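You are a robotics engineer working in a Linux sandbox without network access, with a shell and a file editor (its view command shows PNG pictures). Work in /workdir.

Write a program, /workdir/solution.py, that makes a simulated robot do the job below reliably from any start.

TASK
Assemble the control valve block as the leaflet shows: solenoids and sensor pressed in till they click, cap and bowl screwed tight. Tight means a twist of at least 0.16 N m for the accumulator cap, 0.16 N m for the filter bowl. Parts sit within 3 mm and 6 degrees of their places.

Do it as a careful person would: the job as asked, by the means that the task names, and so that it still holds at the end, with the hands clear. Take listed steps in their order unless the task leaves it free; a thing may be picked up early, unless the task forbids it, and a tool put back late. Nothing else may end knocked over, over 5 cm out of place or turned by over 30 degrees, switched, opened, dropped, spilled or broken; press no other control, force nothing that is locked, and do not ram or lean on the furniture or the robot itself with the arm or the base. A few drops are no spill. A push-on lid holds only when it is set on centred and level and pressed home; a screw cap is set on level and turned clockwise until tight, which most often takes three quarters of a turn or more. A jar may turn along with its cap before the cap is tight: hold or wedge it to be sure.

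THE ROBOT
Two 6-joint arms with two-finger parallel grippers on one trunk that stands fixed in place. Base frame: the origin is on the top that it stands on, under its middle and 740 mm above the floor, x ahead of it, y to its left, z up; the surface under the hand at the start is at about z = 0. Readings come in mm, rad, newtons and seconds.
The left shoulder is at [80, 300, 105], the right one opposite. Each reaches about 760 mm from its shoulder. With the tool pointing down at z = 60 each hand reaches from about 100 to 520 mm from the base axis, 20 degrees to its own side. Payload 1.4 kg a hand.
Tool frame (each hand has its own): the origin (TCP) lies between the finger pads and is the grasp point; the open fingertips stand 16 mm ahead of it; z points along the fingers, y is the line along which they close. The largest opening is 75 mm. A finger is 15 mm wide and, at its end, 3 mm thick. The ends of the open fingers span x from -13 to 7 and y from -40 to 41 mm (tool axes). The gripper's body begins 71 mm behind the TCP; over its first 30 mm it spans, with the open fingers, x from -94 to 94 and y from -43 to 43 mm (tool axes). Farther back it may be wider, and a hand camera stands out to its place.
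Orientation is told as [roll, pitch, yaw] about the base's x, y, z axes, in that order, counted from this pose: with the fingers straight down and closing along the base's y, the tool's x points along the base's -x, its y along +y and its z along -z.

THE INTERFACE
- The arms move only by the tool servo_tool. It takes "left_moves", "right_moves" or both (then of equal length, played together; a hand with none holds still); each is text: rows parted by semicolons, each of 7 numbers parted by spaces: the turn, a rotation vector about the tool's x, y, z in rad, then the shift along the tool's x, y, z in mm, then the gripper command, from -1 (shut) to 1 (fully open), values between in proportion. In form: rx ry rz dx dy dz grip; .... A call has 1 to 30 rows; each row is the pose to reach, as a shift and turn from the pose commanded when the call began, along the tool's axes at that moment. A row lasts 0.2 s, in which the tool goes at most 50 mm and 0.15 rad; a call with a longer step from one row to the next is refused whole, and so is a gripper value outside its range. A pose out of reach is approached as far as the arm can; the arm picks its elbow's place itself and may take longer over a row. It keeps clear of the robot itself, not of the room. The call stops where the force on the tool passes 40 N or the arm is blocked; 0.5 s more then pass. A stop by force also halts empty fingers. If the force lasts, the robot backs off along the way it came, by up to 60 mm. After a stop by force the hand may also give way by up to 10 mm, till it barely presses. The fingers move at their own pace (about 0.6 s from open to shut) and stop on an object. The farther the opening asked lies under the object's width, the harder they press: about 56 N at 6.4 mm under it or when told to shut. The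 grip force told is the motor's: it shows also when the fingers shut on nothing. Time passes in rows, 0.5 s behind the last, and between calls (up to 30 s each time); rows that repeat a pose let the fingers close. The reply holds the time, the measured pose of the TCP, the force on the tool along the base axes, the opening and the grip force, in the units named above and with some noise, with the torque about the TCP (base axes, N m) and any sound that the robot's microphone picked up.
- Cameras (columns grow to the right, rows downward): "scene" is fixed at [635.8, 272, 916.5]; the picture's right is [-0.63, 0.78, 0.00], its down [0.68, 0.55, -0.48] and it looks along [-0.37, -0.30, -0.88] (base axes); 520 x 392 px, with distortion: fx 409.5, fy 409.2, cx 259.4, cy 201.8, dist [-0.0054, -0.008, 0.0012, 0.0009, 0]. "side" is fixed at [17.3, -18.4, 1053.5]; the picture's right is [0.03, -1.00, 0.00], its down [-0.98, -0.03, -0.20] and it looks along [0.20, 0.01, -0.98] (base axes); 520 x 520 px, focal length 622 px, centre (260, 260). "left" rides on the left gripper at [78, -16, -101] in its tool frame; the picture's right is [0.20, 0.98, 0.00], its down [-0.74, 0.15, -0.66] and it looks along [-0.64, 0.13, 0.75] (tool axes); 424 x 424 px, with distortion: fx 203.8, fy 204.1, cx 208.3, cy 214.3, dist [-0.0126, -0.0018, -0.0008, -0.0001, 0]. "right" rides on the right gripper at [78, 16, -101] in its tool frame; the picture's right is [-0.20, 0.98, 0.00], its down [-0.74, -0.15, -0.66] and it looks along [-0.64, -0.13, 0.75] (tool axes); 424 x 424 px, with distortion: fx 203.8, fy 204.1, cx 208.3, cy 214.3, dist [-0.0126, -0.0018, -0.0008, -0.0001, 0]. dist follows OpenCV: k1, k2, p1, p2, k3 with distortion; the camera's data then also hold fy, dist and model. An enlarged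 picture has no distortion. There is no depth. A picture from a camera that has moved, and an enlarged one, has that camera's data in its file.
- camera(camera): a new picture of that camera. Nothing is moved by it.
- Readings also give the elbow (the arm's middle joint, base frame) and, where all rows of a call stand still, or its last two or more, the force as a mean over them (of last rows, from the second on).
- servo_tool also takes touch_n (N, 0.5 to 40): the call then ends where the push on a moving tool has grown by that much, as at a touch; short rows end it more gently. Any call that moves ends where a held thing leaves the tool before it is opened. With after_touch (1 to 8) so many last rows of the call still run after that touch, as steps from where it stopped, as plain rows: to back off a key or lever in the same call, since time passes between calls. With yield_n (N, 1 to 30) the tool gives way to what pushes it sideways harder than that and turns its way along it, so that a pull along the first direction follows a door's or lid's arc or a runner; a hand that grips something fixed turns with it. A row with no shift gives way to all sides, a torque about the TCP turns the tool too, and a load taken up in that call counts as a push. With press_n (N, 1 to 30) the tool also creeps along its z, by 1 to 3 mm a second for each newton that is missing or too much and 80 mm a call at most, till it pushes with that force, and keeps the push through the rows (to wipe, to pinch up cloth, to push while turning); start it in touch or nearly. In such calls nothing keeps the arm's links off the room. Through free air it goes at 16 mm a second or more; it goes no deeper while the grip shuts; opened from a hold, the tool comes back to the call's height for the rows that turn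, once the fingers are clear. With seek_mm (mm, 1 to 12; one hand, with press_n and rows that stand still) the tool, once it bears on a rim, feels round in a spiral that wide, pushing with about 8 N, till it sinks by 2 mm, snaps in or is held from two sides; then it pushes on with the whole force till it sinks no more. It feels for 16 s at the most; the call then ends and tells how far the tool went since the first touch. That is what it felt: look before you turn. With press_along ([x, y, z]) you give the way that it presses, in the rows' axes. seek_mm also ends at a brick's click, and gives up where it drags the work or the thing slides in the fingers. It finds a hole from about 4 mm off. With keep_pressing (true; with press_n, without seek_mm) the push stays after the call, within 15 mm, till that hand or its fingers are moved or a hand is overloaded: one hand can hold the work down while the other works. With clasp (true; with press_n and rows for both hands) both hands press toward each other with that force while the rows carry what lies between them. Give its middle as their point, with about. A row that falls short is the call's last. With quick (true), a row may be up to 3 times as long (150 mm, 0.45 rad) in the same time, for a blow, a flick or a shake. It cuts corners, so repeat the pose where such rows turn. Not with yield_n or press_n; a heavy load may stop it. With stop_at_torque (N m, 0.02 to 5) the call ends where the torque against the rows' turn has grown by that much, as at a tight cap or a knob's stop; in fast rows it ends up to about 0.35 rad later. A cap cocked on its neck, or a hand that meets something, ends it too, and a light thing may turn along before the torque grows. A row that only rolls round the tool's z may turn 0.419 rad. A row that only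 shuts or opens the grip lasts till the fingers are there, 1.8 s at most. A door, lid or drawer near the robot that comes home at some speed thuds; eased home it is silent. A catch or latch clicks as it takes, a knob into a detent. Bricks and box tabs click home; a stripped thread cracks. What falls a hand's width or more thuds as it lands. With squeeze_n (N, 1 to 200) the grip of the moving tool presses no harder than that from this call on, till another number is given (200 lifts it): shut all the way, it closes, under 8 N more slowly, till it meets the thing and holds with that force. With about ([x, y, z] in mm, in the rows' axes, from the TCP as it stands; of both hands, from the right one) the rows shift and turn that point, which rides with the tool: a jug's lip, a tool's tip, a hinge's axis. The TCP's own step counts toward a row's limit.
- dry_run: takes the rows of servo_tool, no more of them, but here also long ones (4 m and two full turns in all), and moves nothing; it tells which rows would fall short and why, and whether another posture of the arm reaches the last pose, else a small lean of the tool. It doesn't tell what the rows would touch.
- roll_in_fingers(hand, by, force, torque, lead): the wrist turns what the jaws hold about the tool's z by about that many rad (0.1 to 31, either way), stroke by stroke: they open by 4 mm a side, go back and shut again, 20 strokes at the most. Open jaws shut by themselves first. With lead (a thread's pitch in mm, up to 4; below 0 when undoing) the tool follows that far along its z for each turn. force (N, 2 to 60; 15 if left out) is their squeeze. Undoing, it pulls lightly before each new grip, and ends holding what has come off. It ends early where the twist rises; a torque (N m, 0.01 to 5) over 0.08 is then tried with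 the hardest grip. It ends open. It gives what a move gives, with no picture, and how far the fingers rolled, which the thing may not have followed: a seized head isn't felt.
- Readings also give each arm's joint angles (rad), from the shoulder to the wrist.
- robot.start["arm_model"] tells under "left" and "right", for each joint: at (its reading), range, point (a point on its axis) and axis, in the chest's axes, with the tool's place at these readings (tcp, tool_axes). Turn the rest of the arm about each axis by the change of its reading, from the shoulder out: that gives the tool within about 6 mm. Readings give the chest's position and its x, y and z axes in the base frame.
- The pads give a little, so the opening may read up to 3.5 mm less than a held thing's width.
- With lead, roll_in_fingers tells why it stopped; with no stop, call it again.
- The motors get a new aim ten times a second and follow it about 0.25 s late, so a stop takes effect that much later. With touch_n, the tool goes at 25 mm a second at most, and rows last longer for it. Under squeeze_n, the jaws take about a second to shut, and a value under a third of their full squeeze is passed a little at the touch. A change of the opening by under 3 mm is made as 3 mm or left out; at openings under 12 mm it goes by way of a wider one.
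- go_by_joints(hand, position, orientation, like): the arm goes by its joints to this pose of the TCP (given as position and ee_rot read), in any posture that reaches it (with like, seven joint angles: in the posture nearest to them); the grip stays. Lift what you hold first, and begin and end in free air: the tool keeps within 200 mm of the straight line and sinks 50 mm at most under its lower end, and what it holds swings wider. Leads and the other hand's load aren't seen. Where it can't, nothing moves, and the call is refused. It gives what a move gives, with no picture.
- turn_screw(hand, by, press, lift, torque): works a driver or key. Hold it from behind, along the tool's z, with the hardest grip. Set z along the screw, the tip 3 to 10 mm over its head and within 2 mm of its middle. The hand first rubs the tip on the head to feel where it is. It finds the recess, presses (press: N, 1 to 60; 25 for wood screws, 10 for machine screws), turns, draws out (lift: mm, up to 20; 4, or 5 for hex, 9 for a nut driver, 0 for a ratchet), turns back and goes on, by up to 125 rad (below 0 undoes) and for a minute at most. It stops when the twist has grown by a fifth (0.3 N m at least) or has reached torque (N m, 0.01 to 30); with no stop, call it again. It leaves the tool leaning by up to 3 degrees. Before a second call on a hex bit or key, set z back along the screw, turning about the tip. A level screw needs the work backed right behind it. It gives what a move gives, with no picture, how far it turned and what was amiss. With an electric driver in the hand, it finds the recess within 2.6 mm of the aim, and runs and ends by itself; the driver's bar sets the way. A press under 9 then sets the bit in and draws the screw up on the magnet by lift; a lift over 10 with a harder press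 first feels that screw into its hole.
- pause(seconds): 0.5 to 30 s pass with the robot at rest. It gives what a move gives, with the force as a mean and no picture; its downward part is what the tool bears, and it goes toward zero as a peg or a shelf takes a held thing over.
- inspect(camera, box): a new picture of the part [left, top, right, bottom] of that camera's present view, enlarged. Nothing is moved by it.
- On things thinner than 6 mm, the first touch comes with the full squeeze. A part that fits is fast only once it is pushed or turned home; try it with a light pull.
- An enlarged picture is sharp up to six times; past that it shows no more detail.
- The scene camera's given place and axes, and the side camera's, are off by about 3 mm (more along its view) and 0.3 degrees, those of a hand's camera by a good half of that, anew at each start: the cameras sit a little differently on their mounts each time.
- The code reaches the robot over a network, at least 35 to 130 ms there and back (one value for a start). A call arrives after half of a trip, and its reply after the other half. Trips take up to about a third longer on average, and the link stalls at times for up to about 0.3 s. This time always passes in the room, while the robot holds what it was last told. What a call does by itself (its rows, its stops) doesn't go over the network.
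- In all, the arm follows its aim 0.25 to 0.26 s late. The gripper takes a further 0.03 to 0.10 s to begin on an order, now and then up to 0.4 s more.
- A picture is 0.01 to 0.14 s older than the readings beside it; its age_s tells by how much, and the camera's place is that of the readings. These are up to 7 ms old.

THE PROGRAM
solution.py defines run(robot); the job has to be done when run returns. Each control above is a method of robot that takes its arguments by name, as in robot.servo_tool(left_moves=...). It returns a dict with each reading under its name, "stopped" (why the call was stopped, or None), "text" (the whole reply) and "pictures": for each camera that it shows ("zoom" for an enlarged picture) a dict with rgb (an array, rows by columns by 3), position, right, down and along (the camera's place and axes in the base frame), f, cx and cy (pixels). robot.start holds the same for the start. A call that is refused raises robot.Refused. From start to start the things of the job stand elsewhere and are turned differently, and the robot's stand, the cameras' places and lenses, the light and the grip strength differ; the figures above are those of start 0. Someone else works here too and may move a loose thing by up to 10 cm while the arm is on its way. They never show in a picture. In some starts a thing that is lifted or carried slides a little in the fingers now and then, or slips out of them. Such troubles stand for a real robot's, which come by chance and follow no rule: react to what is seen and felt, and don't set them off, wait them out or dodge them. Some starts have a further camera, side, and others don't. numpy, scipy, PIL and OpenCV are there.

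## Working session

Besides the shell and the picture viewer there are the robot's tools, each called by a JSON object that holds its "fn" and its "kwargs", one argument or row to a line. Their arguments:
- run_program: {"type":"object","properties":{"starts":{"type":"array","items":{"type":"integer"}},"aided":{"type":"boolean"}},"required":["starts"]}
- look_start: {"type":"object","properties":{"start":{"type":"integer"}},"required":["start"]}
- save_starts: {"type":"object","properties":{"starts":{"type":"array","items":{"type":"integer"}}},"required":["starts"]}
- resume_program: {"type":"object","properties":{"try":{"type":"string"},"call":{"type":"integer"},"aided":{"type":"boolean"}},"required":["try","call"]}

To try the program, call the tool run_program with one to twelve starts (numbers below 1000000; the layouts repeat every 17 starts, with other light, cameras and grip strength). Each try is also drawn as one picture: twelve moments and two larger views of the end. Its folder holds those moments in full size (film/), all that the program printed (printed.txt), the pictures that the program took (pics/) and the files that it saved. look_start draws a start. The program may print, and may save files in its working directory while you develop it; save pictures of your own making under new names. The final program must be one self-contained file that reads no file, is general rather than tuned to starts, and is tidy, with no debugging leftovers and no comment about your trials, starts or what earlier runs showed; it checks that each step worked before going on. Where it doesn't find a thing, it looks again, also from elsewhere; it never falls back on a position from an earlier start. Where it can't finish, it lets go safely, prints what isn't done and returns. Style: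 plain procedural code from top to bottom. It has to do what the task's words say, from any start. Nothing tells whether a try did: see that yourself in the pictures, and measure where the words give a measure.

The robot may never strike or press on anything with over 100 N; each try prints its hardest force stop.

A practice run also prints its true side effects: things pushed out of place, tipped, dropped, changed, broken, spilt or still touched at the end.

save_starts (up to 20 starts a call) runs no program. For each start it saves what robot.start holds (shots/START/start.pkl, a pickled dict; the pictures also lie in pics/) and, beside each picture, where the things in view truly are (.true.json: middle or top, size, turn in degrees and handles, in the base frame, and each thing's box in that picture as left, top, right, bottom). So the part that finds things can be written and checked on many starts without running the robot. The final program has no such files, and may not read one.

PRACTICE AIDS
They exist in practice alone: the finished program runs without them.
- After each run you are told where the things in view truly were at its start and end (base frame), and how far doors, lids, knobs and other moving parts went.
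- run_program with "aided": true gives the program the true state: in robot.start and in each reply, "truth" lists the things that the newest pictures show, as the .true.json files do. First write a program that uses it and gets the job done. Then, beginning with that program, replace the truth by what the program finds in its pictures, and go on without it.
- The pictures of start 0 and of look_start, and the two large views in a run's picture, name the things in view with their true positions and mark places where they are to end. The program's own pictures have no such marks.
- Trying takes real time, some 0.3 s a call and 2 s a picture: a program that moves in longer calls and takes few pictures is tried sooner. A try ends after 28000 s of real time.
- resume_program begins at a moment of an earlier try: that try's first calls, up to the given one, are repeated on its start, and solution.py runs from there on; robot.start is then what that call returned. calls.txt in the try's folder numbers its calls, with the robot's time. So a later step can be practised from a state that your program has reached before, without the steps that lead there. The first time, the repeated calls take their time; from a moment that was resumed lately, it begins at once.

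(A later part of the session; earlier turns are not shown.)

View /tmp/z.png

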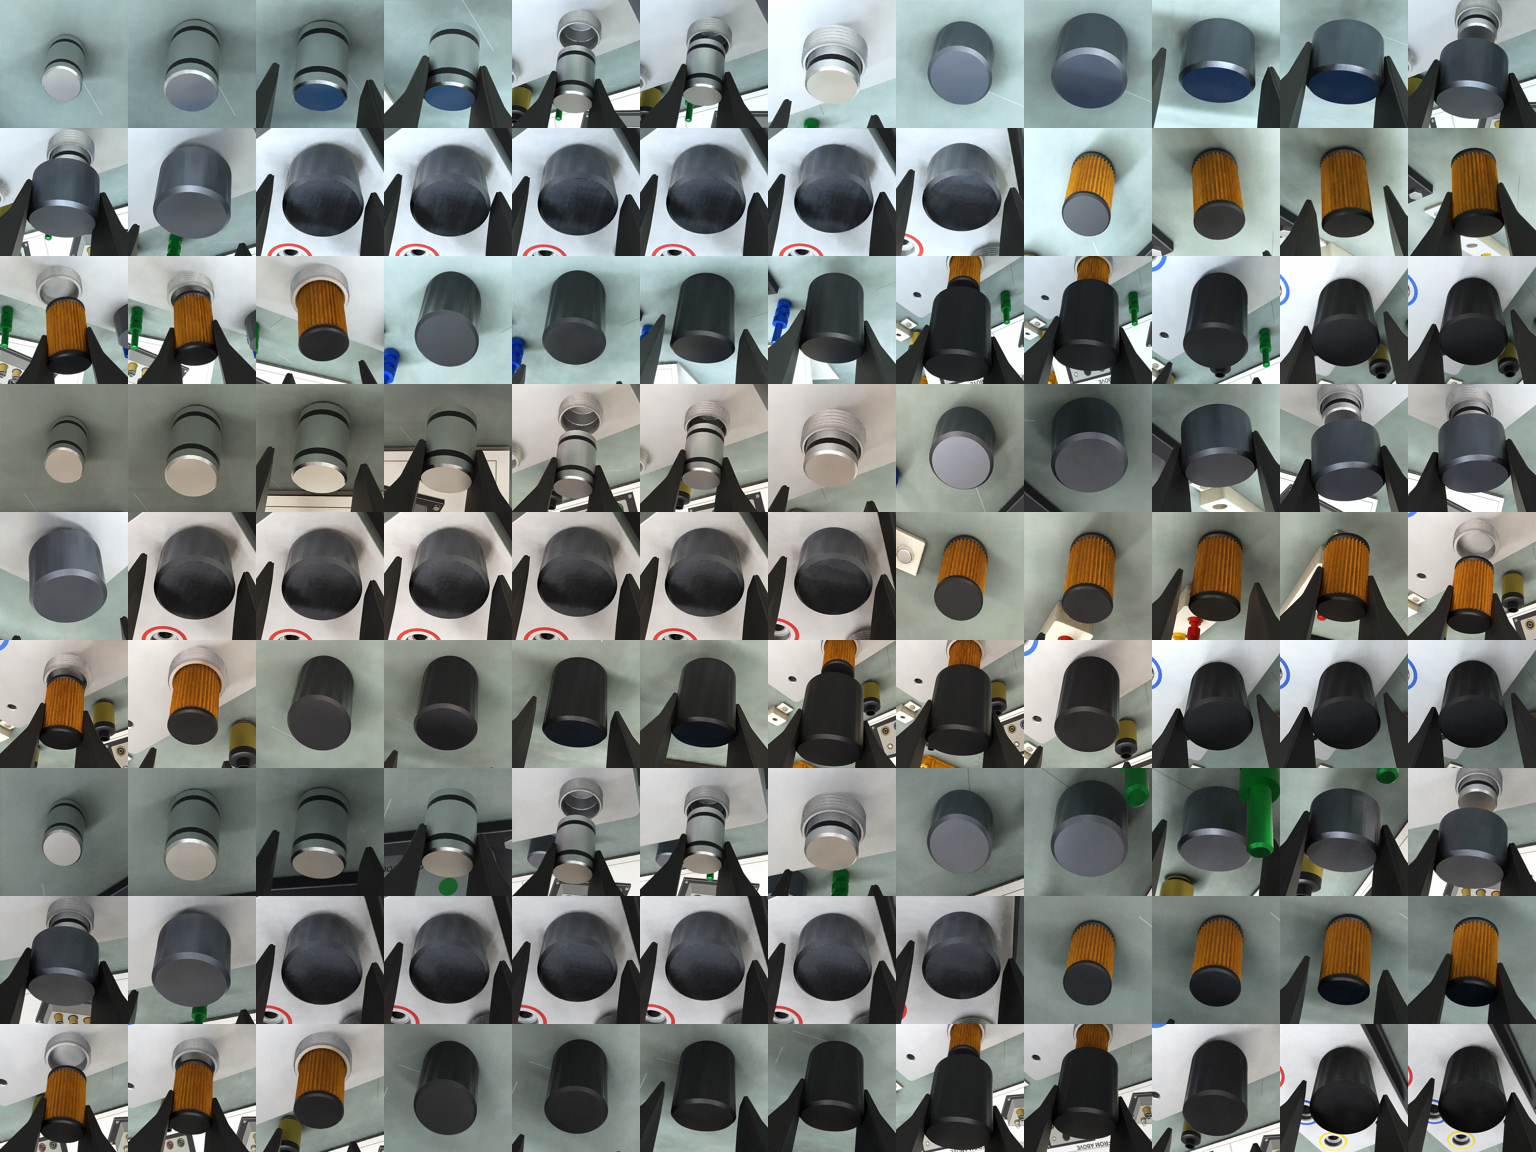

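View /workdir/runs/043_start8007/film.png

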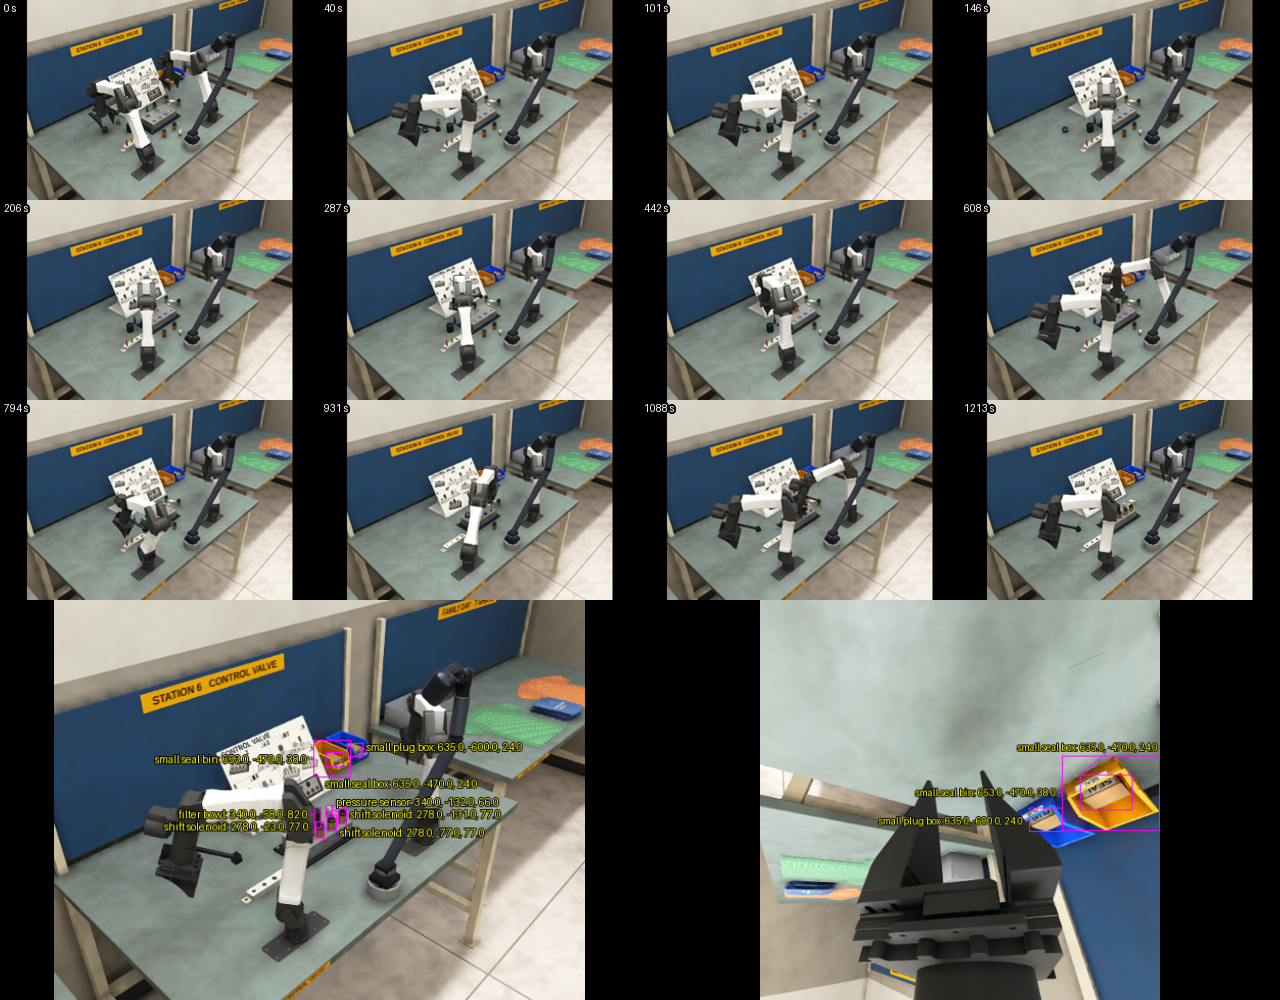

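```bash
cd /workdir && cmp solution.py dev/final_043.py && echo same && python3 -m py_compile solution.py && wc -l solution.py && grep -nE "open\(|pickle|imwrite|truth|\.save\(" solution.py | head
```

```text
same
2060 solution.py
```

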